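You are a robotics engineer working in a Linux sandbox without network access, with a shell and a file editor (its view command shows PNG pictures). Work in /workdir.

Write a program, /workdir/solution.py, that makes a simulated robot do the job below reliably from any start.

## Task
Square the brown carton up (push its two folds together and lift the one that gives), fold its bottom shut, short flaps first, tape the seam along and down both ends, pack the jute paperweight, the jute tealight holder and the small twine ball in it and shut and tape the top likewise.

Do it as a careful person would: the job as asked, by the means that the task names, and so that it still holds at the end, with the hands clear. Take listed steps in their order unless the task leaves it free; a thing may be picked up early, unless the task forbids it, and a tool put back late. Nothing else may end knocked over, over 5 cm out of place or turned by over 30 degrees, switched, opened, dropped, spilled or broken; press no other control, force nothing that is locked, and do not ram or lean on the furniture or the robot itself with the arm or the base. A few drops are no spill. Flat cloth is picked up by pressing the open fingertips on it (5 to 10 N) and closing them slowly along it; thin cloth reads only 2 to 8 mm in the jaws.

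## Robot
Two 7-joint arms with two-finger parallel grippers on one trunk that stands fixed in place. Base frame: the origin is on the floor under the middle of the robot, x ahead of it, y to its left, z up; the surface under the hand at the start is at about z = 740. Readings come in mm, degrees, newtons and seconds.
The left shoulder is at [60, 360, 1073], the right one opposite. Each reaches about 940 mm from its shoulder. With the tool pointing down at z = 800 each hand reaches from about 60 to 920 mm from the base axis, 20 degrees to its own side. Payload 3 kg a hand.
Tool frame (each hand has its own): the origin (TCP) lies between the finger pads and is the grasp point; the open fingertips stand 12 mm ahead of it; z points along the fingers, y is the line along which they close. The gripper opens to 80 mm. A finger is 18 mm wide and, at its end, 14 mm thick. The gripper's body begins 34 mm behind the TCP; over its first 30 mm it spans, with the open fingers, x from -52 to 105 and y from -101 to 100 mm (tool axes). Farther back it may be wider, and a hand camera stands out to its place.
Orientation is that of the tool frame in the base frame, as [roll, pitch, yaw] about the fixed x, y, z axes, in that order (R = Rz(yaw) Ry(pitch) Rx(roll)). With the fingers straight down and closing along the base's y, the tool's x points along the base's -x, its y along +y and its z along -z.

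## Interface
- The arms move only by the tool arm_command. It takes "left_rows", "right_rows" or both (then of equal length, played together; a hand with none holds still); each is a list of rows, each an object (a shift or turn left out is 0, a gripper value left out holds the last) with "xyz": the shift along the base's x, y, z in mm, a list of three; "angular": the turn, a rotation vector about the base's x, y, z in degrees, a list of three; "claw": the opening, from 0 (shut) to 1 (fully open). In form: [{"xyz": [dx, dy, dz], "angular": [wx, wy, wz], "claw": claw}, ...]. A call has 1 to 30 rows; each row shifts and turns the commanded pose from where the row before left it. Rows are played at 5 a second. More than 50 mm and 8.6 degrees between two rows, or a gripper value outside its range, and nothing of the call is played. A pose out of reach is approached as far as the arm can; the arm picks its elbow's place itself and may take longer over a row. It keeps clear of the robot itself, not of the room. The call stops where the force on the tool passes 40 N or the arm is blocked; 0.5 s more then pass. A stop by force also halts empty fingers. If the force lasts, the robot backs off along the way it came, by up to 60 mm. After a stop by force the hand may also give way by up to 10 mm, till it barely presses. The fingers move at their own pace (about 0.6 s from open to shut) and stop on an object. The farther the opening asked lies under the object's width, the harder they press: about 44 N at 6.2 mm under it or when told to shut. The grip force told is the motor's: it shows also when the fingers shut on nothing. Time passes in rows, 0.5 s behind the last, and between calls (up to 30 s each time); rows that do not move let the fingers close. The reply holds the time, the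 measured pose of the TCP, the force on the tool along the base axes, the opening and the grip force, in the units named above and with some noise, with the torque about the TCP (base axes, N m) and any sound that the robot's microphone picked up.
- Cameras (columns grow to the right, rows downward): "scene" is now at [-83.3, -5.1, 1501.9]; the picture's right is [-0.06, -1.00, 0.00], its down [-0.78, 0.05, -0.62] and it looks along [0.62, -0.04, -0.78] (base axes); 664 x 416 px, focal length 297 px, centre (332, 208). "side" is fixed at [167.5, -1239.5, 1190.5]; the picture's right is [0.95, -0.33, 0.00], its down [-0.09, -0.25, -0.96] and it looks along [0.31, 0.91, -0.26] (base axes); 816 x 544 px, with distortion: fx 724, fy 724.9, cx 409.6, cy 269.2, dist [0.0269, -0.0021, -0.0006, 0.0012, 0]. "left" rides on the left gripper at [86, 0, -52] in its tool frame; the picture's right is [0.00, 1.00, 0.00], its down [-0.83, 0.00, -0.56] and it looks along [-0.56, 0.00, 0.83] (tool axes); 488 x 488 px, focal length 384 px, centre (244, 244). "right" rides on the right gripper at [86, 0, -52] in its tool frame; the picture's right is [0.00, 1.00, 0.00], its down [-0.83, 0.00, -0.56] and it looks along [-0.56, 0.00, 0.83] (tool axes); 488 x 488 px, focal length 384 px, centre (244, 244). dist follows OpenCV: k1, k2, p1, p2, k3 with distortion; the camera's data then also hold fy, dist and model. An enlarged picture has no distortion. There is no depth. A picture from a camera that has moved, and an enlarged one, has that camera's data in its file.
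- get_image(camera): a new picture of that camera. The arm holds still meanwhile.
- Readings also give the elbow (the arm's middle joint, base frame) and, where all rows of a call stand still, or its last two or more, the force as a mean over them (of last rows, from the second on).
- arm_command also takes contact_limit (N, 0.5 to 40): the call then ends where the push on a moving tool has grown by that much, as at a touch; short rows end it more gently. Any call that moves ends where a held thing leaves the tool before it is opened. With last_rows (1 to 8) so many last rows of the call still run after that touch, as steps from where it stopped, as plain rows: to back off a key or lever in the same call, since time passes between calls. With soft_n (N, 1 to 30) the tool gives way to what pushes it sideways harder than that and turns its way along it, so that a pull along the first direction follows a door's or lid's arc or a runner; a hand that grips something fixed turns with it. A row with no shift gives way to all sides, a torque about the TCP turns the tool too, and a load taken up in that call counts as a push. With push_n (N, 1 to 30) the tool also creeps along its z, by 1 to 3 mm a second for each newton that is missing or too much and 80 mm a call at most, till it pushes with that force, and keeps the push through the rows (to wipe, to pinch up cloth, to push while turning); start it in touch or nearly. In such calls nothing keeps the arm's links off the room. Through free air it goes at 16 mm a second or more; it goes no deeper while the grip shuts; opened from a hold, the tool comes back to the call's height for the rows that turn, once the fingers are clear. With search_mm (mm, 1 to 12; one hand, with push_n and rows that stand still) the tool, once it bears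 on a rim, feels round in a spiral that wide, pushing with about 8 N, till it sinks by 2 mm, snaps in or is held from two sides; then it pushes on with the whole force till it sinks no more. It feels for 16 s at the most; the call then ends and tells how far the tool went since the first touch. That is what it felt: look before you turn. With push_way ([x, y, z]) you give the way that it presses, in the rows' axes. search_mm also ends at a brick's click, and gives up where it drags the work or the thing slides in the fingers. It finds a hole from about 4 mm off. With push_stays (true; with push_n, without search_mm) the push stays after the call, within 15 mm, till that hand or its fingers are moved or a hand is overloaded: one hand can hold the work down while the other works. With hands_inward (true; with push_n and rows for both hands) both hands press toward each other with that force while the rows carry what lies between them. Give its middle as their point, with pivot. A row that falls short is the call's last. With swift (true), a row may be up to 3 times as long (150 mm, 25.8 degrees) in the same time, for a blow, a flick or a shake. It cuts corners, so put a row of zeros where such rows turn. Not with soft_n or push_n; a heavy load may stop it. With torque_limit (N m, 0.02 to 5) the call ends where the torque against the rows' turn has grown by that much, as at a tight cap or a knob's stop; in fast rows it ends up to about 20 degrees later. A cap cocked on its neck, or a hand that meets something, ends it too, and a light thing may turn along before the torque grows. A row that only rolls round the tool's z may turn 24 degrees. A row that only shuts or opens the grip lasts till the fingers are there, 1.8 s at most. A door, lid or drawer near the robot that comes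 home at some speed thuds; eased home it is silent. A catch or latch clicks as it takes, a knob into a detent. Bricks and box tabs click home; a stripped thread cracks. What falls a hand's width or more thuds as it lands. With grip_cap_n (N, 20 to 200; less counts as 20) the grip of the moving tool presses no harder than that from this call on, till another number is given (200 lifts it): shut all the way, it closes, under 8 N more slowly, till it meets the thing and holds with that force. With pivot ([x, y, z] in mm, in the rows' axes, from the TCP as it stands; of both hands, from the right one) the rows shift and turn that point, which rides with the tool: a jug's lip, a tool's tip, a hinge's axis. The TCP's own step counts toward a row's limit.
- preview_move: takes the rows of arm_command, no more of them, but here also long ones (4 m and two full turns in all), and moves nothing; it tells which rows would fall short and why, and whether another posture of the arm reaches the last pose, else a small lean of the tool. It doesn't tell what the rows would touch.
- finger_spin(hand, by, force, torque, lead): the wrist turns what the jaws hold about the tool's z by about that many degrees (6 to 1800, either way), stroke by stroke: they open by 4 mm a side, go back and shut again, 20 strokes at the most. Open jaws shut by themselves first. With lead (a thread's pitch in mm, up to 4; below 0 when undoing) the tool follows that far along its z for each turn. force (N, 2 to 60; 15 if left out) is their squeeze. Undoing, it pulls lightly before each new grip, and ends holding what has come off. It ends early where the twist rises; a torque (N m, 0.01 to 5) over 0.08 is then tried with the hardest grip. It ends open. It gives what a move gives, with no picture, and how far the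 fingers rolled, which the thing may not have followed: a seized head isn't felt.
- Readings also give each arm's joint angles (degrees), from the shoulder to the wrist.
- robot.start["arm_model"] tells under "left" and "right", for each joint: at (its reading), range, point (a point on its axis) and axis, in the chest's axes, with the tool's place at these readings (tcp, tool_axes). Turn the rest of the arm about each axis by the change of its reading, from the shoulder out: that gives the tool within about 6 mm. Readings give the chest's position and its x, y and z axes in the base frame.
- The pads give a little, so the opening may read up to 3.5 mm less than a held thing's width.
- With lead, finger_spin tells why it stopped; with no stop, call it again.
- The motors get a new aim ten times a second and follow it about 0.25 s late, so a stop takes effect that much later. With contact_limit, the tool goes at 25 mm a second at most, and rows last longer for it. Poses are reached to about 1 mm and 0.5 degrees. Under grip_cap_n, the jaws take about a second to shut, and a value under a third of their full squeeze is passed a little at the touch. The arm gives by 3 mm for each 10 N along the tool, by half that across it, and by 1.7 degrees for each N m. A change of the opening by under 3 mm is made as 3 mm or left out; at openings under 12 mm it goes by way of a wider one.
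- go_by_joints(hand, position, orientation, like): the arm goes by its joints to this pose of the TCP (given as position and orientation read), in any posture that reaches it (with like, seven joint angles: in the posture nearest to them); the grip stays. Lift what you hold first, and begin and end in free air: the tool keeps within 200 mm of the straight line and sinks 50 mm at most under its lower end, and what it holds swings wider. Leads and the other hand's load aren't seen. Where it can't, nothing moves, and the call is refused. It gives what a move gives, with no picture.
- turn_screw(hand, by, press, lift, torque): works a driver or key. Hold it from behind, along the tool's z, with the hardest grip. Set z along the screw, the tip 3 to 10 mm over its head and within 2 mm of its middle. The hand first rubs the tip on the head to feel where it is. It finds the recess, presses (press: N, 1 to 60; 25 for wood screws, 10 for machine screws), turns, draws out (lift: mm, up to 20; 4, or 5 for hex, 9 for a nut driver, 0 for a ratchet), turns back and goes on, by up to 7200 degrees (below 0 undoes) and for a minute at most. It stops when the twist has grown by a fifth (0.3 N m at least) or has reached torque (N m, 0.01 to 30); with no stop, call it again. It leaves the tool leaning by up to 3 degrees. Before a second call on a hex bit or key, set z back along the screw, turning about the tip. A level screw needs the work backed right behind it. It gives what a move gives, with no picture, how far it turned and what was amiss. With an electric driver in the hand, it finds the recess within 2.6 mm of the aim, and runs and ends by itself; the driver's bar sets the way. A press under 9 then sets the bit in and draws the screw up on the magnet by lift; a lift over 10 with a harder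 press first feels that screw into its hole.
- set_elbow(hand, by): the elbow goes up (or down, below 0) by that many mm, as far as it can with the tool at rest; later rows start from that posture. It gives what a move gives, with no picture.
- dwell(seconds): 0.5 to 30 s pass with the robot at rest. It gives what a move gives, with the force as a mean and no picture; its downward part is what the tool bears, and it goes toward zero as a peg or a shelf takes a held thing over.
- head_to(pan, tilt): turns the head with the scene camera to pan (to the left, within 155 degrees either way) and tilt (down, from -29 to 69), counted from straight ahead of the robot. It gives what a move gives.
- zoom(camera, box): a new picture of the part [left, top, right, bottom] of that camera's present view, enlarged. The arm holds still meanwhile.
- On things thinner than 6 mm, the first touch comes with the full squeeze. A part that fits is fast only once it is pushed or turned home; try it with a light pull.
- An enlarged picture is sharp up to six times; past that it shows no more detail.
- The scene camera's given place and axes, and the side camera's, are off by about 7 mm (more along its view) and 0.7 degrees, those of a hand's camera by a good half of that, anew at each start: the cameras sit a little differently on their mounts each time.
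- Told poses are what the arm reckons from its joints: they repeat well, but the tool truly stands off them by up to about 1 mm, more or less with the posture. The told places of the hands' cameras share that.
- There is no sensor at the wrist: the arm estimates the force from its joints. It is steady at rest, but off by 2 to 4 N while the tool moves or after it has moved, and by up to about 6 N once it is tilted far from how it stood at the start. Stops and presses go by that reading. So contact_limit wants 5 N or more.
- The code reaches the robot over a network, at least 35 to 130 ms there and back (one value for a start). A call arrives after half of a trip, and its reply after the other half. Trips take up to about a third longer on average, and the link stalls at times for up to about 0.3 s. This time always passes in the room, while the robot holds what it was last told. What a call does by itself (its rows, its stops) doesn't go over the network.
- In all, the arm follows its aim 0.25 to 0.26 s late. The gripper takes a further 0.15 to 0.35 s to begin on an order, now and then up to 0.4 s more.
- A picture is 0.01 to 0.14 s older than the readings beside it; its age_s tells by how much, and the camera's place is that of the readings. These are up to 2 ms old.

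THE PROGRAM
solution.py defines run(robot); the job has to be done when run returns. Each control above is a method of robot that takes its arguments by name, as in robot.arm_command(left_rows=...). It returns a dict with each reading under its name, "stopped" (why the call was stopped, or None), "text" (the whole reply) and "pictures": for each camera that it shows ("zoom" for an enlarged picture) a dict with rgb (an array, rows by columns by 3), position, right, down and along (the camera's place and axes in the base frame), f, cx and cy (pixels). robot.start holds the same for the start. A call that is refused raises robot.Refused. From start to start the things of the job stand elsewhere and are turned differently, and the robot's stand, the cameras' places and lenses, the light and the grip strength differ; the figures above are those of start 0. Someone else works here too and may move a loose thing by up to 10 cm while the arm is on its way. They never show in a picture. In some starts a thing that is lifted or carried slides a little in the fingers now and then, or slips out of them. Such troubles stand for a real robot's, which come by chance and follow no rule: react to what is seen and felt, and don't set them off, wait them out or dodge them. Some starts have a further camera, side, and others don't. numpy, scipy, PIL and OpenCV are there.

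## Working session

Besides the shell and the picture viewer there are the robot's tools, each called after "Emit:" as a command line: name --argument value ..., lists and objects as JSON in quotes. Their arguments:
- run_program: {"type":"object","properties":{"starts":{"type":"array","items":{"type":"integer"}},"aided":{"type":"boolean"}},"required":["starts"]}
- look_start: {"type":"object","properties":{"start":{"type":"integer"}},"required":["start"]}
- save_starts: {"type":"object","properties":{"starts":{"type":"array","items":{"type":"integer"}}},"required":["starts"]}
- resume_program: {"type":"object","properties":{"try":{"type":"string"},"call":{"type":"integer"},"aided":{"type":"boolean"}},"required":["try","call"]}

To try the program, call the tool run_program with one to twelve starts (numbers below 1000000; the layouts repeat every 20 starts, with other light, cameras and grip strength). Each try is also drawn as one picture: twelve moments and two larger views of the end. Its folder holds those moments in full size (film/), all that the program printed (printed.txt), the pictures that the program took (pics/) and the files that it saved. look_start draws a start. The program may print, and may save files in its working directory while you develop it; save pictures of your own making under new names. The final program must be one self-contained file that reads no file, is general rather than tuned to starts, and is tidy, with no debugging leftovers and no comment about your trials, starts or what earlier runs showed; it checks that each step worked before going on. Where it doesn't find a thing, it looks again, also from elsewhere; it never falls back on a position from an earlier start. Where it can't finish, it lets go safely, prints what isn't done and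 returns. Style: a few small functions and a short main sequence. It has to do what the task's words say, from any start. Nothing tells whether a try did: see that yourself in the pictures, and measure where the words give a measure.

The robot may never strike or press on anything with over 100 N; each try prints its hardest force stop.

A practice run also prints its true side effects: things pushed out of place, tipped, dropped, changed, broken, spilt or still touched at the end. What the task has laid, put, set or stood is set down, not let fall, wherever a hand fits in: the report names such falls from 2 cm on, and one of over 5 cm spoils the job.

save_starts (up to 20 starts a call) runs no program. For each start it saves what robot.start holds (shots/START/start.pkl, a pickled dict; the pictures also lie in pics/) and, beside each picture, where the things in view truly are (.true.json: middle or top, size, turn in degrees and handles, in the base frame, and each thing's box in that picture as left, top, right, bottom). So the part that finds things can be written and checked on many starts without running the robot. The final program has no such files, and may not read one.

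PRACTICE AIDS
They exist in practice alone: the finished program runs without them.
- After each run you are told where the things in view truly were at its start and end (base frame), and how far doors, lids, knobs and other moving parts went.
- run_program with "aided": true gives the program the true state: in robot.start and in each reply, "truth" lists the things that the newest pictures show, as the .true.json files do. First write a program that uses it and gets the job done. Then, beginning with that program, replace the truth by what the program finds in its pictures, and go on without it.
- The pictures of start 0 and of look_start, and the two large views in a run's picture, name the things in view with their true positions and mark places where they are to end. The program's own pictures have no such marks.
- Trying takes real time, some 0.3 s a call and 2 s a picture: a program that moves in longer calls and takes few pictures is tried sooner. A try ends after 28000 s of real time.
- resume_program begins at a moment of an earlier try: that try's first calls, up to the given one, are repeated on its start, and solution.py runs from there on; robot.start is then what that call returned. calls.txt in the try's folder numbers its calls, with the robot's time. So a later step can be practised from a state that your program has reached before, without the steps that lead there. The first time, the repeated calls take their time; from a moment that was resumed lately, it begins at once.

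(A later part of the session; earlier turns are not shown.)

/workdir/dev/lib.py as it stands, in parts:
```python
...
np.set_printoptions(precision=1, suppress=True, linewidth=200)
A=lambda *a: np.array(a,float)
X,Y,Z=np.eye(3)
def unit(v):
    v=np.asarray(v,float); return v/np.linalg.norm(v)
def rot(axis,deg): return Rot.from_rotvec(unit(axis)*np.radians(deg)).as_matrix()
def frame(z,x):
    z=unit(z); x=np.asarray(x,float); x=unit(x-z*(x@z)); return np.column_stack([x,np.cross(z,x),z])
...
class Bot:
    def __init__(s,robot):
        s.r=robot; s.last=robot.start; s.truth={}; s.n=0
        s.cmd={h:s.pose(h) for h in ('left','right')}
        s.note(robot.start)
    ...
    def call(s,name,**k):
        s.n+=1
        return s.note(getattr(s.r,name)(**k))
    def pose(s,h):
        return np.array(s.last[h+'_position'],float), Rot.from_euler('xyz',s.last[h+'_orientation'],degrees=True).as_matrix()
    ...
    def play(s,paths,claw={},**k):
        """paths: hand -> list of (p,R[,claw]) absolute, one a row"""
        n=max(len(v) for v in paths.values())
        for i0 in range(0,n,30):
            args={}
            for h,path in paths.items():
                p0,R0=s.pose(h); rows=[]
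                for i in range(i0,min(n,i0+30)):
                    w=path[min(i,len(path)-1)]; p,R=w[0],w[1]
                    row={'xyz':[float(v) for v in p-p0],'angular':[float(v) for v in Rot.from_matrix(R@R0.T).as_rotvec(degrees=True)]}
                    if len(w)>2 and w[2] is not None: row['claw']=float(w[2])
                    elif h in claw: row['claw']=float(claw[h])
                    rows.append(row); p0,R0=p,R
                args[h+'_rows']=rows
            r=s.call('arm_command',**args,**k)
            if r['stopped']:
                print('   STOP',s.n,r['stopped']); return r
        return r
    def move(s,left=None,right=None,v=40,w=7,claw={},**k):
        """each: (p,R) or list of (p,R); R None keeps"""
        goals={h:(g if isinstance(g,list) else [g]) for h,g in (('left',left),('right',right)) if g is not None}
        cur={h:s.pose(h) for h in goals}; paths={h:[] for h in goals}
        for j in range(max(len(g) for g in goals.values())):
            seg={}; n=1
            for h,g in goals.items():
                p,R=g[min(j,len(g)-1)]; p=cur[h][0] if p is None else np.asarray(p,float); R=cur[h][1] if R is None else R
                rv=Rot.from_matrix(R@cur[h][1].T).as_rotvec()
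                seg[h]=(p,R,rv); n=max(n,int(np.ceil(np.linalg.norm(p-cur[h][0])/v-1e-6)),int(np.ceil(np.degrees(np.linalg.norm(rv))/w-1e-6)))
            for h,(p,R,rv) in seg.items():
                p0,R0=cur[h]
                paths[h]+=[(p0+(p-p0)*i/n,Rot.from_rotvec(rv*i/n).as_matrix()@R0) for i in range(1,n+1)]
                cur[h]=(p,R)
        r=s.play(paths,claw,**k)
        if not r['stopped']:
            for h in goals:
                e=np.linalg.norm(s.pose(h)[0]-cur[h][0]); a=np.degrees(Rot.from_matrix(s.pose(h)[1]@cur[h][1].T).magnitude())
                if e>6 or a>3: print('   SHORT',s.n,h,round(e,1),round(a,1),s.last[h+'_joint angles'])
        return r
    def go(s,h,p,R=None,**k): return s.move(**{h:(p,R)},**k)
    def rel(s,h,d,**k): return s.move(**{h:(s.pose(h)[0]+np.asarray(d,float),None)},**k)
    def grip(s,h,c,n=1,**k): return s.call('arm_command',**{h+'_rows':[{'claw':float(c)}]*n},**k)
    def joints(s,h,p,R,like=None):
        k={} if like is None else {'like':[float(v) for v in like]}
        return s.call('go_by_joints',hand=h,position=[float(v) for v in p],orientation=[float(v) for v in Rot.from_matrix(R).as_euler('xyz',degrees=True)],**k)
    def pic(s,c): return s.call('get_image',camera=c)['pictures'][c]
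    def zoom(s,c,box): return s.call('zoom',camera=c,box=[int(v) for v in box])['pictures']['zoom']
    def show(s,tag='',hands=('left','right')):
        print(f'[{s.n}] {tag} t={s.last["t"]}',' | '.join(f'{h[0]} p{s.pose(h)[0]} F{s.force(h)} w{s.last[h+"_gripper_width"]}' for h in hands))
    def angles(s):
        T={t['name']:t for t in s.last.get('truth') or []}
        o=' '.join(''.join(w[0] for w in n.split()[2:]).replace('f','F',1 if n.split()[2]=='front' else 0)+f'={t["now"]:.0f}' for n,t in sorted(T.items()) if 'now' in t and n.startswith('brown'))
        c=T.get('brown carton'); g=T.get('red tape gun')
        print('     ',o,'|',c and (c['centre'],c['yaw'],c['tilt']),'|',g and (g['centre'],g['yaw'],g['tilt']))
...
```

View /workdir/view/a.png

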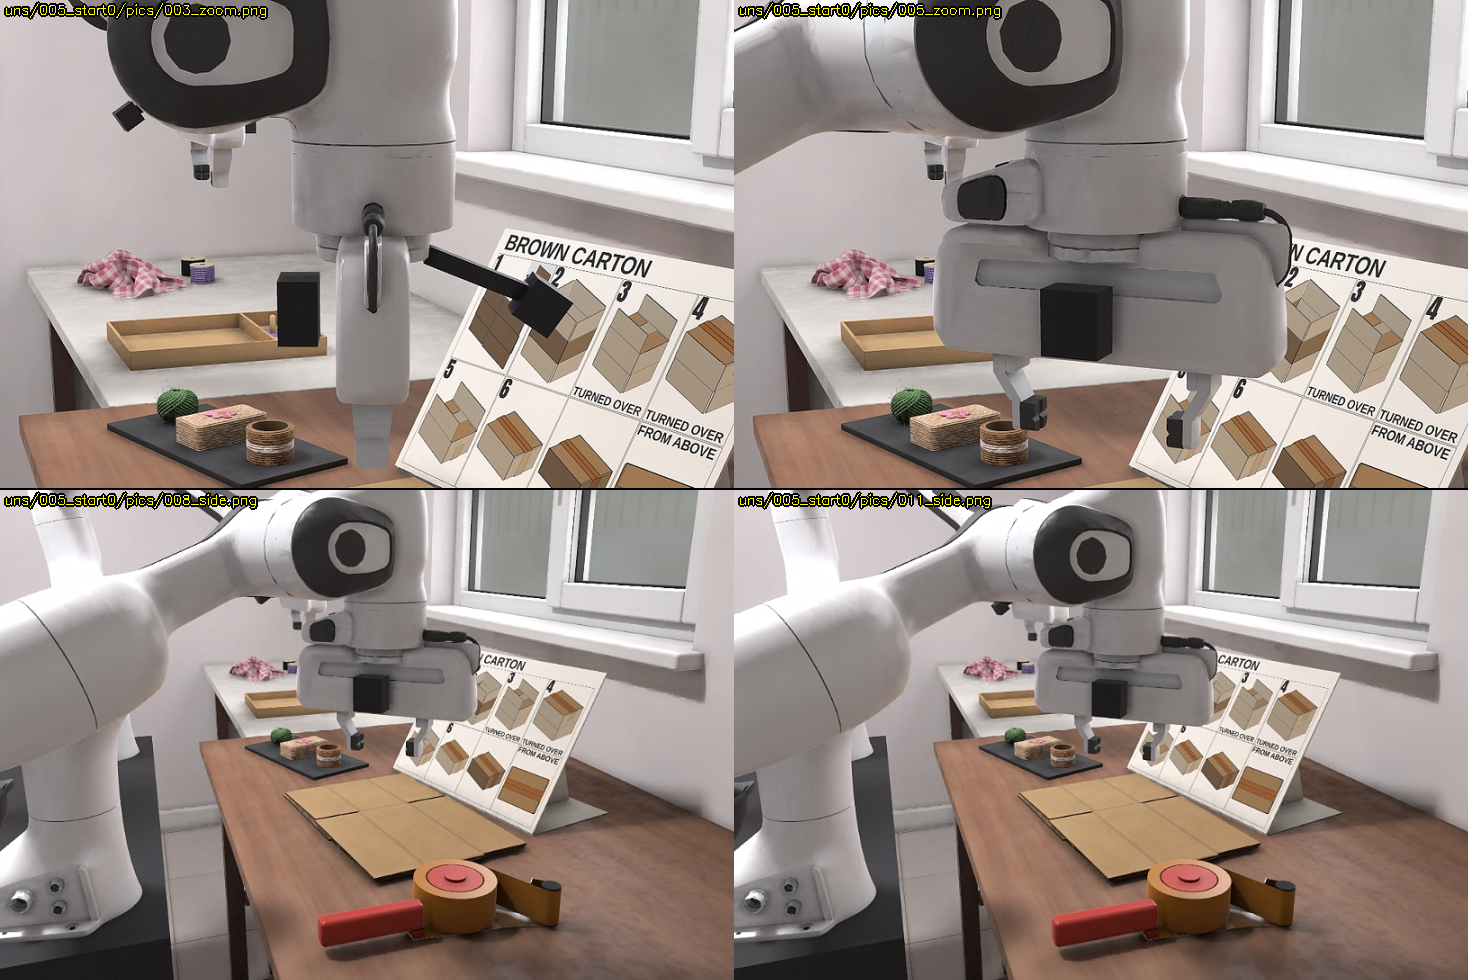

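```bash
cd /workdir
cat > dev/kin.py <<'E'
class Arm:
    def __init__(s,start,h):
        m=start['arm_model'][h]; s.h=h
        s.at=np.array(m['at']); s.lim=np.array(m['range'])
        c=np.array(start['chest position'])
        s.pt=np.array(m['point'])+c; s.ax=np.array([unit(a) for a in m['axis']])
        s.tcp=np.array(m['tcp'])+c; s.R0=Rot.from_matrix(np.array(m['tool_axes']).T).as_matrix()
        s.K=[np.array([[0,-a[2],a[1]],[a[2],0,-a[0]],[-a[1],a[0],0]]) for a in s.ax]
    def fk(s,q):
        R=np.eye(3); t=np.zeros(3); P=[];W=[]
        for i,a in enumerate(np.radians(q-s.at)):
            P.append(R@s.pt[i]+t); W.append(R@s.ax[i]); K=s.K[i]
            Ri=np.eye(3)+np.sin(a)*K+(1-np.cos(a))*K@K
            t=t+R@(s.pt[i]-Ri@s.pt[i]); R=R@Ri
        return R@s.tcp+t,R@s.R0,np.array(P),np.array(W)
    def margin(s,q): return np.minimum(q-s.lim[:,0],s.lim[:,1]-q)
    def ik(s,p,R,q,iters=60,null=1.0):
        q=np.array(q,float)
        for it in range(iters):
            p0,R0,P,W=s.fk(q)
            e=np.r_[(p-p0)/300,Rot.from_matrix(R@R0.T).as_rotvec()]
            J=np.vstack([np.cross(W,p0-P).T/300,W.T])
            Ji=J.T@np.linalg.inv(J@J.T+1e-3*np.eye(6))
            g=np.exp(-(q-s.lim[:,0])/20)-np.exp(-(s.lim[:,1]-q)/20)
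            dq=Ji@e+(null*0.3*(np.eye(7)-Ji@J)@g if it<iters-5 else 0)
            dq*=min(1,0.3/max(np.abs(dq).max(),1e-9))
            q=np.clip(q+np.degrees(dq),s.lim[:,0],s.lim[:,1])
            if np.abs(dq).max()<1e-4: break
        p0,R0,P,W=s.fk(q)
        return q,np.linalg.norm(p-p0)+5*np.degrees(Rot.from_matrix(R@R0.T).magnitude())
    def best(s,p,R,n=25,seed=0):
        rng=np.random.default_rng(seed); out=[]
        for k in range(n):
            q,e=s.ik(p,R,s.at if k==0 else rng.uniform(s.lim[:,0]*.7,s.lim[:,1]*.7))
            if e<1 and not any(np.abs(q-o).max()<25 for o in out): out.append(q)
        return sorted(out,key=lambda q:-s.margin(q).min())
E
cat > tools/off.py <<'E'
import pickle,sys
exec(open('/workdir/dev/lib.py').read()); exec(open('/workdir/dev/kin.py').read())
S0=pickle.load(open('/workdir/shots/0/start.pkl','rb'))
ARM={h:Arm(S0,h) for h in ('left','right')}
def report(h,p,R,tag='',n=14,top=3):
    a=ARM[h]; sols=a.best(np.asarray(p,float),R,n)
    print(tag,h,np.asarray(p),'z',R[:,2],'x',R[:,0])
    for q in sols[:top]:
        _,_,P,_=a.fk(q); print('    m=%.0f'%a.margin(q).min(),np.round(q).astype(int),'elbow',np.round(P[3]).astype(int),'wrist',np.round(P[5]).astype(int))
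def track(h,path,q,null=1.0):
    a=ARM[h]; ms=[]; qs=[]
    for p,R in path:
        q,e=a.ik(p,R,q,iters=15,null=null); ms.append(a.margin(q).min() if e<2 else -e); qs.append(q)
    return np.array(ms),np.array(qs)
E
python3 - <<'E'
exec(open('tools/off.py').read())
p,R,P,W=ARM['right'].fk(A(-5.4,-14.3,-12.8,128.5,-3.4,65.5,-16.5)); print(p,P[3])
p,R,P,W=ARM['left'].fk(A(1.6,-21.2,-5.3,132.9,-2.0,68.2,-2.5)); print(p,P[3])
for x in (300,400,500):
  for xs in (1,-1):
    report('right',A(x,-220,850),frame(X,xs*Z),'flap')
report('right',A(450,-220,1000),frame(-Z,X),'flap up')
E
```

```text
[ 509.3 -515.8 1107.7] [  58.2 -378.3 1399.1]
[ 497.3  392.7 1124.5] [  22.5  368.6 1397.3]
flap right [ 300. -220.  850.] z [1. 0. 0.] x [0. 0. 1.]
    m=2 [-32 -46 132 172 -84  53  19] elbow [-131 -168 1255] wrist [  93 -191  933]
    m=1 [ 98  26 -15 173 -98  86  18] elbow [  53 -149 1322] wrist [  93 -192  934]
    m=1 [  56   26   18  173 -105  103   16] elbow [ 157 -172 1322] wrist [  93 -196  935]
flap right [ 300. -220.  850.] z [1. 0. 0.] x [-0. -0. -1.]
    m=5 [-18 -91 159 153 138 -25  18] elbow [-229 -234  990] wrist [  93 -246  766]
    m=2 [ 103   27  -19  172  -97   83 -161] elbow [  39 -147 1320] wrist [  93 -192  933]
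    m=1 [152  87 -18 157 119 -32  37] elbow [-211 -189 1013] wrist [  93 -272  779]
flap right [ 400. -220.  850.] z [1. 0. 0.] x [0. 0. 1.]
    m=8 [ 100   34  -39  166 -119   77   21] elbow [  70 -125 1300] wrist [ 193 -189  932]
    m=6 [  59   24   -7  168 -128   95   11] elbow [ 175 -192 1329] wrist [ 193 -203  936]
flap right [ 400. -220.  850.] z [1. 0. 0.] x [-0. -0. -1.]
    m=9 [ 112   41  -46  165 -115   69 -155] elbow [  22 -106 1275] wrist [ 193 -183  930]
    m=6 [  56   24   -6  168 -129   96 -169] elbow [ 179 -196 1329] wrist [ 193 -204  936]
flap right [ 500. -220.  850.] z [1. 0. 0.] x [0. 0. 1.]
    m=22 [ -73  -57  124  152 -128   57   34] elbow [  43  -62 1206] wrist [ 293 -171  923]
    m=20 [  93   43  -48  154 -132   69   24] elbow [ 107 -101 1266] wrist [ 293 -184  930]
    m=18 [  65   29  -28  156 -140   83   12] elbow [ 186 -179 1313] wrist [ 293 -202  936]
flap right [ 500. -220.  850.] z [1. 0. 0.] x [-0. -0. -1.]
    m=21 [ 102   52  -54  153 -129   62 -150] elbow [  67  -74 1231] wrist [ 293 -176  926]
    m=18 [  63   29  -26  156 -141   84 -169] elbow [ 190 -183 1315] wrist [ 293 -203  936]
flap up right [ 450. -220. 1000.] z [-0. -0. -1.] x [1. 0. 0.]
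    m=29 [ -85   53  110  145  -52   71 -121] elbow [ 156 -589 1286] wrist [ 405 -296 1207]
    m=29 [  90  -45  -67  145  -46   65 -125] elbow [ 136 -562 1318] wrist [ 399 -292 1207]
    m=25 [  39  -18  -19  149   -8   49 -154] elbow [  57 -398 1397] wrist [ 371 -258 1207]
```

```bash
cd /workdir; cat > dev/mk.sh <<'E'
#!/bin/bash
cd /workdir; cat dev/lib.py dev/kin.py "$@" > solution.py; python3 -m py_compile solution.py
E
cat > dev/e3.py <<'E'
def run(robot):
    b=Bot(robot)
    c=b.truth['brown carton']; O=np.array(c['centre']); O[2]=740
    U=rot(Z,c['yaw'])@X; V=np.cross(Z,U)
    P=lambda u,v,z: O+U*u+V*v+Z*z
    def hand(sg,u,h,a):
        a=np.radians(a); z=sg*U*np.sin(a)-Z*np.cos(a); x=sg*U*np.cos(a)+Z*np.sin(a)
        return P(u,0,h)-12*z-9*x,frame(z,x)
    b.move(left=hand(1,-135,200,0),right=hand(-1,305,200,5),claw={'left':.8,'right':.8}); b.show()
    b.move(left=hand(1,-135,20,0),right=hand(-1,305,20,5),v=40)
    b.move(left=hand(1,-123,2,0),right=hand(-1,298,4,5),v=10); b.show(); b.angles()
    b.go('right',*hand(-1,280,4,5),contact_limit=10); b.show(); b.angles()
    b.pic('side')
    u0=(b.pose('right')[0]+b.pose('right')[1]@A(9,0,12)-O)@U; print('u0',u0)
    for th in (4,8,12,16,20,25,30,40,50,60,70,80,90,100,110):
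        t=np.radians(th); sh=170*(1-np.cos(t))
        aL=np.interp(th,[20,40,90,110],[0,18,65,80]); hL=np.interp(th,[20,40,60,90,110],[2,8,16,45,60]); aR=np.interp(th,[10,60,110],[5,25,50])
        down=np.interp(th,[10,50],[0,20])
        L=hand(1,-123+sh+((hL-4)/np.tan(t) if th>20 else 0),hL,aL)
        R=hand(-1,u0-np.interp(th,[4,12],[.5,3])-down*np.cos(t),4+(170-down)*np.sin(t)-5*min(1,th/10),aR)
        b.move(left=L,right=R,v=10,w=4); b.show(th); b.angles()
        if th in (20,50,90,110): b.pic('side')
    b.move(left=(b.pose('left')[0]-U*30,None),right=(b.pose('right')[0]+U*100+Z*20,None),v=10); b.show(); b.angles()
    b.call('dwell',seconds=5); b.angles(); b.pic('side')
    b.call('dwell',seconds=20); b.angles(); b.pic('scene')
E
dev/mk.sh dev/e3.py
```

```text
(no output)
```

Emit:
run_program --starts '[0]' --aided true

```text
start 0: the program ran to its end; ended at 58 s after 29 calls; force stops 0; side effects: none; picture: runs/006_start0/film.png
truly, at the start (base frame, mm): brown carton middle [547.0, -151.0, 742.0], turned -83.0 degrees; jute paperweight middle [496.0, 182.0, 765.0], turned 20.0 degrees; brown carton inside top [503.0, -156.0, 828.0], turned -83.0 degrees; jute tealight holder middle [530.0, 88.0, 769.0], turned 20.0 degrees; small twine ball middle [462.0, 276.0, 770.0], turned 20.0 degrees; brown carton back bottom flap middle [474.0, -330.0, 752.0], turned to 0.0 degrees (shut 90.0, open 0.0); brown carton back wall middle [568.0, -319.0, 752.0], turned to 178.0 degrees (shut 90.0, open 0.0); brown carton right bottom flap middle [482.0, -365.0, 745.0], turned to -0.0 degrees (shut 90.0, open 0.0); brown carton right wall middle [572.0, -354.0, 745.0], turned to 2.0 degrees (shut 90.0, open 0.0); project board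 middle [496.0, 182.0, 744.0], turned 20.0 degrees; brown carton front bottom flap middle [454.0, -162.0, 742.0], turned to 0.0 degrees (shut 90.0, open 0.0); brown carton back top flap middle [661.0, -308.0, 752.0], turned to 0.0 degrees (shut 90.0, open 0.0); brown carton left bottom flap middle [454.0, -126.0, 749.0], turned to 0.0 degrees (shut 90.0, open 0.0); brown carton left wall middle [543.0, -116.0, 749.0], turned to 2.0 degrees (shut 90.0, open 0.0); brown carton right top flap middle [661.0, -343.0, 745.0], turned to -0.0 degrees (shut 90.0, open 0.0); brown carton front top flap middle [640.0, -139.0, 742.0], turned to 0.0 degrees (shut 90.0, open 0.0)
truly, at the end (base frame, mm): brown carton middle [559.0, -236.0, 742.0], turned -84.0 degrees; jute paperweight middle [496.0, 182.0, 765.0], turned 20.0 degrees; brown carton inside top [514.0, -240.0, 828.0], turned -84.0 degrees; jute tealight holder middle [530.0, 88.0, 769.0], turned 20.0 degrees; small twine ball middle [462.0, 276.0, 770.0], turned 20.0 degrees; brown carton left wall middle [555.0, -201.0, 749.0], turned to 2.0 degrees (shut 90.0, open 0.0); brown carton left bottom flap middle [465.0, -210.0, 749.0], turned to 0.0 degrees (shut 90.0, open 0.0); brown carton left top flap middle [644.0, -191.0, 749.0], turned to 0.0 degrees (shut 90.0, open 0.0); brown carton front bottom flap middle [465.0, -246.0, 742.0], turned to 0.0 degrees (shut 90.0, open 0.0); brown carton front top flap middle [652.0, -226.0, 742.0], turned to 0.0 degrees (shut 90.0, open 0.0); red tape gun middle [484.0, -591.0, 769.0], turned -2.0 degrees; brown carton right wall middle [581.0, -440.0, 745.0], turned to 2.0 degrees (shut 90.0, open 0.0); brown carton back wall middle [577.0, -405.0, 752.0], turned to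 178.0 degrees (shut 90.0, open 0.0); brown carton right top flap middle [670.0, -430.0, 745.0], turned to -0.0 degrees (shut 90.0, open 0.0); brown carton right bottom flap middle [491.0, -449.0, 745.0], turned to -0.1 degrees (shut 90.0, open 0.0); brown carton back top flap middle [670.0, -395.0, 752.0], turned to 0.0 degrees (shut 90.0, open 0.0)
truly, parts that move: brown carton back bottom flap turns from 90 (shut) to 0 (open) degrees: 0 at the start, 0 to 0 on the way, 0 at the end; brown carton back wall turns from 90 (shut) to 0 (open) degrees: 178 at the start, 178 to 178 on the way, 178 at the end; brown carton right bottom flap turns from 90 (shut) to 0 (open) degrees: -0 at the start, -0.1 to -0 on the way, -0.1 at the end; brown carton right wall turns from 90 (shut) to 0 (open) degrees: 2 at the start, 2 to 2 on the way, 2 at the end; brown carton front bottom flap turns from 90 (shut) to 0 (open) degrees: 0 at the start, 0 to 0 on the way, 0 at the end; brown carton back top flap turns from 90 (shut) to 0 (open) degrees: 0 at the start, 0 to 0 on the way, 0 at the end; brown carton left bottom flap turns from 90 (shut) to 0 (open) degrees: 0 at the start, 0 to 0 on the way, 0 at the end; brown carton left wall turns from 90 (shut) to 0 (open) degrees: 2 at the start, 2 to 2 on the way, 2 at the end
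-1.4] w64.0 | r p[ 580.5 -431.4  847. ] F[-0.2  1.3 -1.6] w64.0
      bbf=0 btf=0 bw=178 Fbf=0 Ftf=0 lbf=0 ltf=0 lw=2 rbf=-0 rtf=-0 rw=2 | ([552.0, -190.0, 742.0], -83.0, 0) | None
[15] 50 t=20.7 l p[538.7 -81.6 758.8] F[-0.8  2.3 -0.8] w64.0 | r p[ 581.1 -430.5  861.4] F[ 0.2 -0.2  0.2] w64.0
      bbf=0 btf=0 bw=178 Fbf=0 Ftf=0 lbf=0 ltf=0 lw=2 rbf=-0 rtf=-0 rw=2 | ([554.0, -204.0, 742.0], -83.0, 0) | None
[17] 60 t=21.9 l p[ 541.1 -105.3  761. ] F[-0.1  4.2  4.3] w64.0 | r p[ 582.4 -434.5  875.7] F[-1.7  1.1 -1.1] w64.0
      bbf=0 btf=0 bw=178 Fbf=0 Ftf=0 lbf=0 ltf=0 lw=2 rbf=-0 rtf=-0 | ([557.0, -226.0, 742.0], -83.0, 0) | ([484.0, -582.0, 769.0], -1.0, 0)
[18] 70 t=23.8 l p[ 544.9 -133.9  766.7] F[-1.1  1.5 -1.6] w64.0 | r p[ 581.9 -437.3  885.9] F[-0.6  1.5  0. ] w64.0
      bbf=0 btf=0 bw=178 Fbf=0 Ftf=0 lbf=0 ltf=0 lw=2 rbf=-0 rtf=-0 | ([559.0, -236.0, 742.0], -84.0, 0) | ([484.0, -591.0, 769.0], -2.0, 0)
[19] 80 t=25.0 l p[ 547.9 -158.9  774.8] F[ 0.1  2.8 -1.5] w64.0 | r p[ 582.6 -442.2  891.8] F[-0.5  1.6 -1.5] w64.0
      bbf=0 btf=0 bw=178 Fbf=0 Ftf=0 lbf=0 ltf=0 lw=2 rbf=-0 rtf=-0 | ([559.0, -236.0, 742.0], -84.0, 0) | ([484.0, -591.0, 769.0], -2.0, 0)
[20] 90 t=26.1 l p[ 550.9 -183.2  782.5] F[-1.1  2.2 -1.6] w64.0 | r p[ 583.6 -444.3  892.3] F[-0.1 -0.1 -0.5] w64.0
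      bbf=0 btf=0 bw=178 Fbf=0 Ftf=0 lbf=0 ltf=0 lw=2 rbf=-0 rtf=-0 | ([559.0, -236.0, 742.0], -84.0, 0) | ([484.0, -591.0, 769.0], -2.0, 0)
[22] 100 t=27.6 l p[ 553.7 -204.3  787.1] F[-0.7  2.8 -2.5] w64.0 | r p[ 583.5 -449.3  887.8] F[-0.2  2.2  0.4] w64.0
      bbf=0 btf=0 bw=178 Fbf=0 Ftf=0 lbf=0 ltf=0 lw=2 rbf=-0 rtf=-0 | ([559.0, -236.0, 742.0], -84.0, 0) | ([484.0, -591.0, 769.0], -2.0, 0)
[23] 110 t=28.6 l p[ 556.  -222.1  793.6] F[-1.5  2.5 -3.2] w64.0 | r p[ 583.5 -452.6  881.6] F[-0.7  1.2  0.5] w64.0
      bbf=0 btf=0 bw=178 Fbf=0 Ftf=0 lbf=0 ltf=0 lw=2 rbf=-0 rtf=-0 | ([559.0, -236.0, 742.0], -84.0, 0) | ([484.0, -591.0, 769.0], -2.0, 0)
[25]  t=31.6 l p[ 552.3 -192.1  793.2] F[-0.2  1.3 -2.7] w64.0 | r p[ 595.8 -551.5  901.7] F[-0.4  1.7 -0.7] w64.0
      bbf=0 btf=0 bw=178 Fbf=0 Ftf=0 lbf=0 ltf=0 lw=2 rbf=-0 rtf=-0 | ([559.0, -236.0, 742.0], -84.0, 0) | ([484.0, -591.0, 769.0], -2.0, 0)
      bbf=0 btf=0 bw=178 Fbf=0 Ftf=0 lbf=0 ltf=0 lw=2 rbf=-0 rtf=-0 | ([559.0, -236.0, 742.0], -84.0, 0) | ([484.0, -591.0, 769.0], -2.0, 0)
      bbf=0 btf=0 bw=178 Fbf=0 Ftf=0 lbf=0 ltf=0 lw=2 rbf=-0 rtf=-0 | ([559.0, -236.0, 742.0], -84.0, 0) | ([484.0, -591.0, 769.0], -2.0, 0)
```

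```bash
cd /workdir; head -19 runs/006_start0/printed.txt | cut -c1-200 | sed 's/bbf.*lw=/lw=/'
```

```text
[1]  t=4.6 l p[530.   -7.4 952.5] F[-0.1  0.9 -0.7] w64.0 | r p[ 584.8 -463.3  951.2] F[-0.3 -0.7  0.7] w64.0
[3]  t=8.0 l p[530.5 -20.6 754. ] F[-0.4  1.2 -0.3] w64.0 | r p[ 585.5 -456.4  754.9] F[-1.4  0.5  1.6] w64.0
      btf=0 bw=178 Fbf=0 Ftf=0 lbf=0 ltf=0 lw=2 rbf=-0 rtf=-0 rw=2 | ([547.0, -151.0, 742.0], -83.0, 0) | ([483.0, -567.0, 769.0], 0.0, 0)
   STOP 4 stopped in row 1 (right hand): the force on the tool changed by as much as was asked; the commanded pose now lies on the row's line, as far along as the tool got
[4]  t=9.6 l p[530.6 -18.7 753.7] F[ 0.8  1.7 -1. ] w64.0 | r p[ 582.8 -443.7  755.6] F[ 0.9 -2.2 -1. ] w64.0
      btf=0 bw=178 Fbf=0 Ftf=0 lbf=0 ltf=0 lw=2 rbf=-0 rtf=-0 rw=2 | ([547.0, -147.0, 742.0], -83.0, 0) | ([483.0, -567.0, 769.0], 0.0, 0)
u0 284.8500815529497
[6] 4 t=10.7 l p[530.3 -20.7 753.6] F[ 0.9 -1.  -1.3] w64.0 | r p[ 582.9 -443.1  764.9] F[ 0.6  0.6 -0.6] w64.0
      lw=2 rbf=-0 rtf=-0 rw=2 | ([547.0, -149.0, 742.0], -83.0, 0) | ([483.0, -567.0, 769.0], 0.0, 0)
[7] 8 t=11.6 l p[531.6 -20.8 754.4] F[-0.2 -0.5 -0.1] w64.0 | r p[ 582.4 -441.7  774.6] F[-0.3  0.1 -0.3] w64.0
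      lw=2 rbf=-0 rtf=-0 rw=2 | ([547.0, -149.0, 742.0], -83.0, 0) | ([483.0, -567.0, 769.0], 0.0, 0)
[8] 12 t=12.7 l p[531.3 -24.3 753.6] F[ 1.4  2.1 -0.1] w64.0 | r p[ 582.3 -440.4  785.5] F[-0.3 -0.3 -1.3] w64.0
      lw=2 rbf=-0 rtf=-0 rw=2 | ([547.0, -152.0, 742.0], -83.0, 0) | ([483.0, -567.0, 769.0], 0.0, 0)
[9] 16 t=13.7 l p[532.1 -26.5 754.5] F[-0.2  0.1 -1.1] w64.0 | r p[ 582.5 -437.7  795.3] F[ 0.2  0.  -0.8] w64.0
      lw=2 rbf=-0 rtf=-0 rw=2 | ([548.0, -155.0, 742.0], -83.0, 0) | ([483.0, -567.0, 769.0], 0.0, 0)
[10] 20 t=14.7 l p[532.  -30.4 753.7] F[-0.9  0.7 -1.2] w64.0 | r p[ 582.3 -437.6  806. ] F[1.3 0.6 0.5] w64.0
      lw=2 rbf=-0 rtf=-0 rw=2 | ([548.0, -158.0, 742.0], -83.0, 0) | ([483.0, -567.0, 769.0], 0.0, 0)
[12] 25 t=16.5 l p[532.8 -33.3 754.2] F[-0.3 -0.3 -0.1] w64.0 | r p[ 581.6 -434.4  818.2] F[-0.1  1.5 -0.2] w64.0
      lw=2 rbf=-0 rtf=-0 rw=2 | ([548.0, -163.0, 742.0], -83.0, 0) | ([483.0, -567.0, 769.0], 0.0, 0)
```

```bash
cd /workdir; python3 - <<'E'
s=open('dev/lib.py').read()
s=s.replace("A=lambda *a","""_print=print
def print(*a):
    with open('log.txt','a') as f: _print(*a,file=f)
A=lambda *a""")
s=s.replace("""        s.r=robot; s.last=robot.start; s.truth={}; s.n=0
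""","""        s.r=robot; s.last=dict(robot.start); s.truth={}; s.n=0
        if 'left_position' not in s.last: s.last.update(robot.dwell(seconds=0.5))
""")
s=s.replace("p0,R0=s.pose(h); rows=[]","p0,R0=s.cmd[h]; rows=[]")
s=s.replace("""                args[h+'_rows']=rows
            r=s.call('arm_command',**args,**k)
""","""                args[h+'_rows']=rows; s.cmd[h]=(p0,R0)
            r=s.call('arm_command',**args,**k)
            for h in paths:
                if r['stopped'] or 'push_n' in k or 'soft_n' in k or np.linalg.norm(s.pose(h)[0]-s.cmd[h][0])>15: s.cmd[h]=s.pose(h)
""")
s=s.replace("cur={h:s.pose(h) for h in goals}","cur={h:s.cmd[h] for h in goals}")
s=s.replace("(s.pose(h)[0]+np.asarray(d,float),None)","(s.cmd[h][0]+np.asarray(d,float),None)")
s=s.replace("""        return s.call('go_by_joints',hand=h,position=[float(v) for v in p],orientation=[float(v) for v in Rot.from_matrix(R).as_euler('xyz',degrees=True)],**k)""","""        r=s.call('go_by_joints',hand=h,position=[float(v) for v in p],orientation=[float(v) for v in Rot.from_matrix(R).as_euler('xyz',degrees=True)],**k)
        s.cmd[h]=s.pose(h); return r""")
s=s.replace("""for n,t in sorted(T.items()) if 'now' in t and n.startswith('brown'))""","""for n,t in sorted(T.items()) if 'now' in t and n.startswith('brown') and abs(t['now'])>=1)""")
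s=s.replace("print('   STOP',s.n,r['stopped'])","print('   STOP',s.n,r['stopped'][:110])")
open('dev/lib.py','w').write(s)
s=open('tools/off.py').read()
s=s.replace("S0=pickle","print=_print\nS0=pickle")
open('tools/off.py','w').write(s)
E
cat > dev/e3.py <<'E'
def run(robot):
    b=Bot(robot)
    c=b.truth['brown carton']; O=np.array(c['centre']); O[2]=740
    U=rot(Z,c['yaw'])@X; V=np.cross(Z,U)
    P=lambda u,v,z: O+U*u+V*v+Z*z
    def hand(sg,u,h,a):
        a=np.radians(a); z=sg*U*np.sin(a)-Z*np.cos(a); x=sg*U*np.cos(a)+Z*np.sin(a)
        return P(u,0,h)-12*z-9*x,frame(z,x)
    tipu=lambda h:(b.pose(h)[0]+b.pose(h)[1]@A(9,0,12)-O)@U
    b.move(left=hand(1,-135,200,0),right=hand(-1,305,200,5),claw={'left':.8,'right':.8}); b.show()
    b.move(left=hand(1,-135,20,0),right=hand(-1,305,20,5),v=40)
    b.move(left=hand(1,-125,2,0),right=hand(-1,293,4,5),v=10); b.show(); b.angles()
    k=dict(hands_inward=True,push_n=12)
    r=b.call('arm_command',left_rows=[{}]*6,right_rows=[{}]*6,**k); b.show(); b.angles(); print(r['text'][:400],tipu('left'),tipu('right'))
    for i in range(4):
        r=b.call('arm_command',left_rows=[{}]*5,right_rows=[{'xyz':[0,0,3]}]*5,**k); b.show(); b.angles(); print(r['stopped'],tipu('left'),tipu('right'))
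    b.pic('side')
E
dev/mk.sh dev/e3.py
```

```text
(no output)
```

Emit:
run_program --starts '[0]' --aided true

```text
start 0: the program ran to its end; ended at 16 s after 9 calls; force stops 0; side effects: carton is still touched; carton right is still touched; carton left is still touched; picture: runs/007_start0/film.png
truly, at the start (base frame, mm): brown carton middle [547.0, -151.0, 742.0], turned -83.0 degrees; jute paperweight middle [496.0, 182.0, 765.0], turned 20.0 degrees; brown carton inside top [503.0, -156.0, 828.0], turned -83.0 degrees; jute tealight holder middle [530.0, 88.0, 769.0], turned 20.0 degrees; small twine ball middle [462.0, 276.0, 770.0], turned 20.0 degrees; brown carton back bottom flap middle [474.0, -330.0, 752.0], turned to 0.0 degrees (shut 90.0, open 0.0); brown carton back wall middle [568.0, -319.0, 752.0], turned to 178.0 degrees (shut 90.0, open 0.0); brown carton right bottom flap middle [482.0, -365.0, 745.0], turned to -0.0 degrees (shut 90.0, open 0.0); brown carton right wall middle [572.0, -354.0, 745.0], turned to 2.0 degrees (shut 90.0, open 0.0); project board middle [496.0, 182.0, 744.0], turned 20.0 degrees; brown carton front bottom flap middle [454.0, -162.0, 742.0], turned to 0.0 degrees (shut 90.0, open 0.0); brown carton back top flap middle [661.0, -308.0, 752.0], turned to 0.0 degrees (shut 90.0, open 0.0); brown carton left bottom flap middle [454.0, -126.0, 749.0], turned to 0.0 degrees (shut 90.0, open 0.0); brown carton left wall middle [543.0, -116.0, 749.0], turned to 2.0 degrees (shut 90.0, open 0.0); brown carton right top flap middle [661.0, -343.0, 745.0], turned to -0.0 degrees (shut 90.0, open 0.0); brown carton front top flap middle [640.0, -139.0, 742.0], turned to 0.0 degrees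 (shut 90.0, open 0.0)
truly, at the end (base frame, mm): brown carton middle [549.0, -151.0, 760.0], turned -83.0 degrees; jute paperweight middle [496.0, 182.0, 765.0], turned 20.0 degrees; brown carton inside top [503.0, -144.0, 845.0], turned -83.0 degrees; jute tealight holder middle [530.0, 88.0, 769.0], turned 20.0 degrees; small twine ball middle [462.0, 276.0, 770.0], turned 20.0 degrees; brown carton left wall middle [544.0, -116.0, 761.0], turned to 2.0 degrees (shut 90.0, open 0.0); brown carton right wall middle [572.0, -353.0, 793.0], turned to 2.0 degrees (shut 90.0, open 0.0); brown carton left bottom flap middle [455.0, -127.0, 761.0], turned to 0.0 degrees (shut 90.0, open 0.0); brown carton left top flap middle [634.0, -105.0, 761.0], turned to 0.0 degrees (shut 90.0, open 0.0); brown carton back wall middle [568.0, -317.0, 795.0], turned to 178.0 degrees (shut 90.0, open 0.0); brown carton right bottom flap middle [483.0, -363.0, 793.0], turned to -0.0 degrees (shut 90.0, open 0.0); brown carton right top flap middle [662.0, -342.0, 793.0], turned to -0.0 degrees (shut 90.0, open 0.0); red tape gun middle [483.0, -567.0, 769.0], turned 0.0 degrees; brown carton front bottom flap middle [455.0, -163.0, 760.0], turned to 0.0 degrees (shut 90.0, open 0.0); brown carton front top flap middle [642.0, -140.0, 760.0], turned to 0.0 degrees (shut 90.0, open 0.0); brown carton back bottom flap middle [475.0, -328.0, 795.0], turned to 0.0 degrees (shut 90.0, open 0.0)
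truly, parts that move: brown carton back bottom flap turns from 90 (shut) to 0 (open) degrees: 0 at the start, 0 to 0 on the way, 0 at the end; brown carton back wall turns from 90 (shut) to 0 (open) degrees: 178 at the start, 178 to 178 on the way, 178 at the end; brown carton right bottom flap turns from 90 (shut) to 0 (open) degrees: -0 at the start, -0 to -0 on the way, -0 at the end; brown carton right wall turns from 90 (shut) to 0 (open) degrees: 2 at the start, 2 to 2 on the way, 2 at the end; brown carton front bottom flap turns from 90 (shut) to 0 (open) degrees: 0 at the start, 0 to 0 on the way, 0 at the end; brown carton back top flap turns from 90 (shut) to 0 (open) degrees: 0 at the start, 0 to 0 on the way, 0 at the end; brown carton left bottom flap turns from 90 (shut) to 0 (open) degrees: 0 at the start, 0 to 0 on the way, 0 at the end; brown carton left wall turns from 90 (shut) to 0 (open) degrees: 2 at the start, 2 to 2 on the way, 2 at the end
```

```bash
cd /workdir; cat > tools/last.sh <<'E'
#!/bin/bash
ls -d /workdir/runs/* | tail -${1:-1} | head -1
E
chmod +x tools/last.sh; d=$(tools/last.sh); ls $d; cat $d/log.txt | cut -c1-220
```

```text
calls.txt
film
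film.png
log.txt
pics
printed.txt
solution.py
[1]  t=4.6 l p[530.   -7.4 952.5] F[-0.1  0.9 -0.7] w64.0 | r p[ 584.8 -463.3  951.2] F[-0.3 -0.7  0.7] w64.0
[3]  t=8.0 l p[530.4 -19.2 754.7] F[-1.1  1.1 -0.1] w64.0 | r p[ 583.  -451.7  755.2] F[-0.8 -0.4  1.5] w64.0
      bw=178 lw=2 rw=2 | ([547.0, -151.0, 742.0], -83.0, 0) | ([483.0, -567.0, 769.0], 0.0, 0)
[4]  t=9.8 l p[532.  -23.4 754.8] F[-0.8  9.5  1.2] w64.0 | r p[ 582.4 -448.1  755.9] F[  1.2 -13.3  -0.7] w64.0
      bw=178 lw=2 rw=2 | ([548.0, -151.0, 742.0], -83.0, 0) | ([483.0, -567.0, 769.0], 0.0, 0)
t: 9.8
left_position: [532.0, -23.4, 754.8]
left_orientation: [179.8, 0.5, -83.1]
left_force: [-0.8, 9.5, 1.2]
left_mean force: [-1.06, 8.43, 1.18]
left_wrist_torque: [0.16, 0.16, -0.06]
left_gripper_width: 64.0
left_gripper_force: 1.1
left_joint angles: [72.9, 47.9, -33.7, 108.8, 42.7, 37.2, 109.1]
left_elbow: [186.2, 105.1, 1234.0]
right_position: [582.4, -448.1, 755.9]
right_orientation: [179.8 -119.58207623669173 289.227279645513
[5]  t=11.4 l p[532.3 -23.4 754.8] F[-0.9 11.7  1.3] w64.0 | r p[ 582.8 -447.6  771.2] F[  1.1 -12.4  -2.5] w64.0
      bw=178 lw=2 rw=2 | ([548.0, -151.0, 746.0], -83.0, 2) | ([483.0, -567.0, 769.0], 0.0, 0)
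None -119.56664463741079 288.7797543070544
[6]  t=12.9 l p[532.3 -23.3 754.7] F[-0.3 11.7  0.9] w64.0 | r p[ 582.5 -446.9  785.8] F[  1.  -10.2  -1.2] w64.0
      bw=178 lw=2 rw=2 | ([548.0, -151.0, 751.0], -83.0, 4) | ([483.0, -567.0, 769.0], 0.0, 0)
None -119.6237035373383 288.0484111978839
[7]  t=14.5 l p[532.7 -24.1 754.8] F[ 0.4 11.6  0.6] w64.0 | r p[ 582.6 -446.3  801. ] F[  1.9 -11.1  -0.5] w64.0
      bw=178 lw=2 rw=2 | ([548.0, -151.0, 755.0], -83.0, 6) | ([483.0, -567.0, 769.0], 0.0, 0)
None -118.78091887866317 287.4650704412397
[8]  t=16.1 l p[532.9 -24.8 754.5] F[ 1.6 12.6  1.5] w64.0 | r p[ 582.6 -444.5  816.6] F[  1.5 -11.2   0.4] w64.0
      bw=178 lw=2 rw=2 | ([549.0, -151.0, 760.0], -83.0, 9) | ([483.0, -567.0, 769.0], 0.0, 0)
None -118.06176270383322 285.6784873682853
```

```bash
cd /workdir; python3 - <<'E'
s=open('dev/e3.py').read()
i=s.index("    k=dict(hands")
s=s[:i]+'''    for f in (12,18,24,30):
        k=dict(hands_inward=True,push_n=f)
        r=b.call('arm_command',left_rows=[{}]*6,right_rows=[{'xyz':[0,0,.5]}]*6,**k); b.show(f); b.angles(); print(r['stopped'],tipu('left'),tipu('right'))
        if tipu('right')-tipu('left')<400: break
    for i in range(4):
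        r=b.call('arm_command',left_rows=[{}]*3,right_rows=[{'xyz':[0,0,3]}]*3,**k); b.show(); b.angles(); print(r['stopped'],tipu('left'),tipu('right'))
        if tipu('right')-tipu('left')<390: break
    b.zoom('side',[280,280,620,480])
'''
open('dev/e3.py','w').write(s)
E
dev/mk.sh dev/e3.py
```

```text
(no output)
```

Emit:
run_program --starts '[0]' --aided true

```text
start 0: the program ran to its end; ended at 20 s after 12 calls; force stops 0; side effects: carton right is still touched; carton left is still touched; picture: runs/008_start0/film.png
truly, at the start (base frame, mm): brown carton middle [547.0, -151.0, 742.0], turned -83.0 degrees; jute paperweight middle [496.0, 182.0, 765.0], turned 20.0 degrees; brown carton inside top [503.0, -156.0, 828.0], turned -83.0 degrees; jute tealight holder middle [530.0, 88.0, 769.0], turned 20.0 degrees; small twine ball middle [462.0, 276.0, 770.0], turned 20.0 degrees; brown carton back bottom flap middle [474.0, -330.0, 752.0], turned to 0.0 degrees (shut 90.0, open 0.0); brown carton back wall middle [568.0, -319.0, 752.0], turned to 178.0 degrees (shut 90.0, open 0.0); brown carton right bottom flap middle [482.0, -365.0, 745.0], turned to -0.0 degrees (shut 90.0, open 0.0); brown carton right wall middle [572.0, -354.0, 745.0], turned to 2.0 degrees (shut 90.0, open 0.0); project board middle [496.0, 182.0, 744.0], turned 20.0 degrees; brown carton front bottom flap middle [454.0, -162.0, 742.0], turned to 0.0 degrees (shut 90.0, open 0.0); brown carton back top flap middle [661.0, -308.0, 752.0], turned to 0.0 degrees (shut 90.0, open 0.0); brown carton left bottom flap middle [454.0, -126.0, 749.0], turned to 0.0 degrees (shut 90.0, open 0.0); brown carton left wall middle [543.0, -116.0, 749.0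], turned to 2.0 degrees (shut 90.0, open 0.0); brown carton right top flap middle [661.0, -343.0, 745.0], turned to -0.0 degrees (shut 90.0, open 0.0); brown carton front top flap middle [640.0, -139.0, 742.0], turned to 0.0 degrees (shut 90.0, open 0.0)
truly, at the end (base frame, mm): brown carton middle [550.0, -154.0, 742.0], turned -83.0 degrees; jute paperweight middle [496.0, 182.0, 765.0], turned 20.0 degrees; brown carton inside top [506.0, -159.0, 828.0], turned -83.0 degrees; jute tealight holder middle [530.0, 88.0, 769.0], turned 20.0 degrees; small twine ball middle [462.0, 276.0, 770.0], turned 20.0 degrees; brown carton left wall middle [545.0, -114.0, 774.0], turned to 19.9 degrees (shut 90.0, open 0.0); brown carton right wall middle [573.0, -353.0, 771.0], turned to 19.9 degrees (shut 90.0, open 0.0); brown carton left bottom flap middle [456.0, -124.0, 774.0], turned to -0.0 degrees (shut 90.0, open 0.0); brown carton left top flap middle [635.0, -103.0, 774.0], turned to -0.0 degrees (shut 90.0, open 0.0); brown carton back wall middle [569.0, -313.0, 804.0], turned to 160.1 degrees (shut 90.0, open 0.0); brown carton right bottom flap middle [484.0, -364.0, 771.0], turned to -0.0 degrees (shut 90.0, open 0.0); brown carton right top flap middle [663.0, -343.0, 771.0], turned to -0.0 degrees (shut 90.0, open 0.0); red tape gun middle [483.0, -567.0, 769.0], turned 0.0 degrees; brown carton front bottom flap middle [457.0, -165.0, 742.0], turned to 0.0 degrees (shut 90.0, open 0.0); brown carton back bottom flap middle [475.0, -324.0, 804.0], turned to -0.0 degrees (shut 90.0, open 0.0); brown carton front top flap middle [643.0, -143.0, 742.0], turned to 0.0 degrees (shut 90.0, open 0.0)
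truly, parts that move: brown carton back bottom flap turns from 90 (shut) to 0 (open) degrees: 0 at the start, 0 to 0 on the way, -0 at the end; brown carton back wall turns from 90 (shut) to 0 (open) degrees: 178 at the start, 160.1 to 178 on the way, 160.1 at the end; brown carton right bottom flap turns from 90 (shut) to 0 (open) degrees: -0 at the start, -0 to -0 on the way, -0 at the end; brown carton right wall turns from 90 (shut) to 0 (open) degrees: 2 at the start, 2 to 19.9 on the way, 19.9 at the end; brown carton front bottom flap turns from 90 (shut) to 0 (open) degrees: 0 at the start, 0 to 0 on the way, 0 at the end; brown carton back top flap turns from 90 (shut) to 0 (open) degrees: 0 at the start, 0 to 0 on the way, 0 at the end; brown carton left bottom flap turns from 90 (shut) to 0 (open) degrees: 0 at the start, 0 to 0 on the way, -0 at the end; brown carton left wall turns from 90 (shut) to 0 (open) degrees: 2 at the start, 2 to 19.9 on the way, 19.9 at the end
```

```bash
cd /workdir; d=$(tools/last.sh); cat $d/log.txt | cut -c1-150
```

```text
[1]  t=4.6 l p[530.   -7.4 952.5] F[-0.1  0.9 -0.7] w64.0 | r p[ 584.8 -463.3  951.2] F[-0.3 -0.7  0.7] w64.0
[3]  t=8.0 l p[530.4 -19.2 754.7] F[-1.1  1.1 -0.1] w64.0 | r p[ 583.  -451.7  755.2] F[-0.8 -0.4  1.5] w64.0
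      bw=178 lw=2 rw=2 | ([547.0, -151.0, 742.0], -83.0, 0) | ([483.0, -567.0, 769.0], 0.0, 0)
[4] 12 t=9.8 l p[532.2 -23.4 754.8] F[-1.  11.6  1.6] w64.0 | r p[ 583.2 -447.9  759.2] F[  1.  -13.1  -0.9] w64.0
      bw=178 lw=2 rw=2 | ([548.0, -151.0, 743.0], -83.0, 0) | ([483.0, -567.0, 769.0], 0.0, 0)
None -119.57879597499382 289.12619141554563
[5] 18 t=11.6 l p[532.6 -23.5 754.8] F[-3.1 16.5  3. ] w64.0 | r p[ 582.9 -448.   762.4] F[  2.1 -19.6  -1.4] w64.0
      bw=178 lw=2 rw=2 | ([548.0, -151.0, 744.0], -83.0, 1) | ([483.0, -567.0, 769.0], 0.0, 0)
None -119.4519496979543 289.2282125004972
[6] 24 t=13.3 l p[533.  -23.3 755. ] F[-4.5 23.7  5.1] w64.0 | r p[ 582.9 -447.8  766.1] F[  2.2 -23.5  -1.1] w64.0
      bw=178 lw=2 rw=2 | ([549.0, -151.0, 745.0], -83.0, 1) | ([483.0, -567.0, 769.0], 0.0, 0)
None -119.60186130266926 289.06899634885036
[7] 30 t=15.1 l p[533.6 -23.8 754.8] F[-5.4 30.5  7.4] w64.0 | r p[ 583.  -447.6  770.3] F[  2.6 -28.6   1.2] w64.0
      bw=173 lw=7 rw=7 | ([549.0, -152.0, 742.0], -83.0, 0) | ([483.0, -567.0, 769.0], 0.0, 0)
None -119.07478822116154 288.9025506888571
[8]  t=16.3 l p[533.8 -23.9 754.8] F[-4.7 29.9  7.1] w64.0 | r p[ 582.5 -446.8  778.9] F[  2.7 -27.9   1.7] w64.0
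      bw=170 lw=10 rw=10 | ([549.0, -152.0, 742.0], -83.0, 0) | ([483.0, -567.0, 769.0], 0.0, 0)
None -118.95133649287412 288.04779403186717
[9]  t=17.4 l p[534.5 -24.7 754.8] F[-4.7 31.5  7.4] w64.0 | r p[ 582.7 -445.9  788.5] F[  2.8 -27.8   2.7] w64.0
      bw=167 lw=13 rw=13 | ([550.0, -152.0, 742.0], -83.0, 0) | ([483.0, -567.0, 769.0], 0.0, 0)
None -118.07199103117745 287.17887636407096
[10]  t=18.6 l p[534.7 -25.2 754.8] F[-3.  31.2  7.5] w64.0 | r p[ 582.6 -444.2  798.4] F[  2.7 -26.    2.9] w64.0
      bw=164 lw=17 rw=16 | ([550.0, -153.0, 742.0], -83.0, 0) | ([483.0, -567.0, 769.0], 0.0, 0)
None -117.52999307976157 285.4596695541632
[11]  t=19.8 l p[534.8 -25.9 754.8] F[-4.  31.5  8.3] w64.0 | r p[ 582.7 -442.1  808.1] F[  3.1 -26.    5. ] w64.0
      bw=160 lw=20 rw=20 | ([550.0, -154.0, 742.0], -83.0, 0) | ([483.0, -567.0, 769.0], 0.0, 0)
None -116.8441264187048 283.387509570057
```

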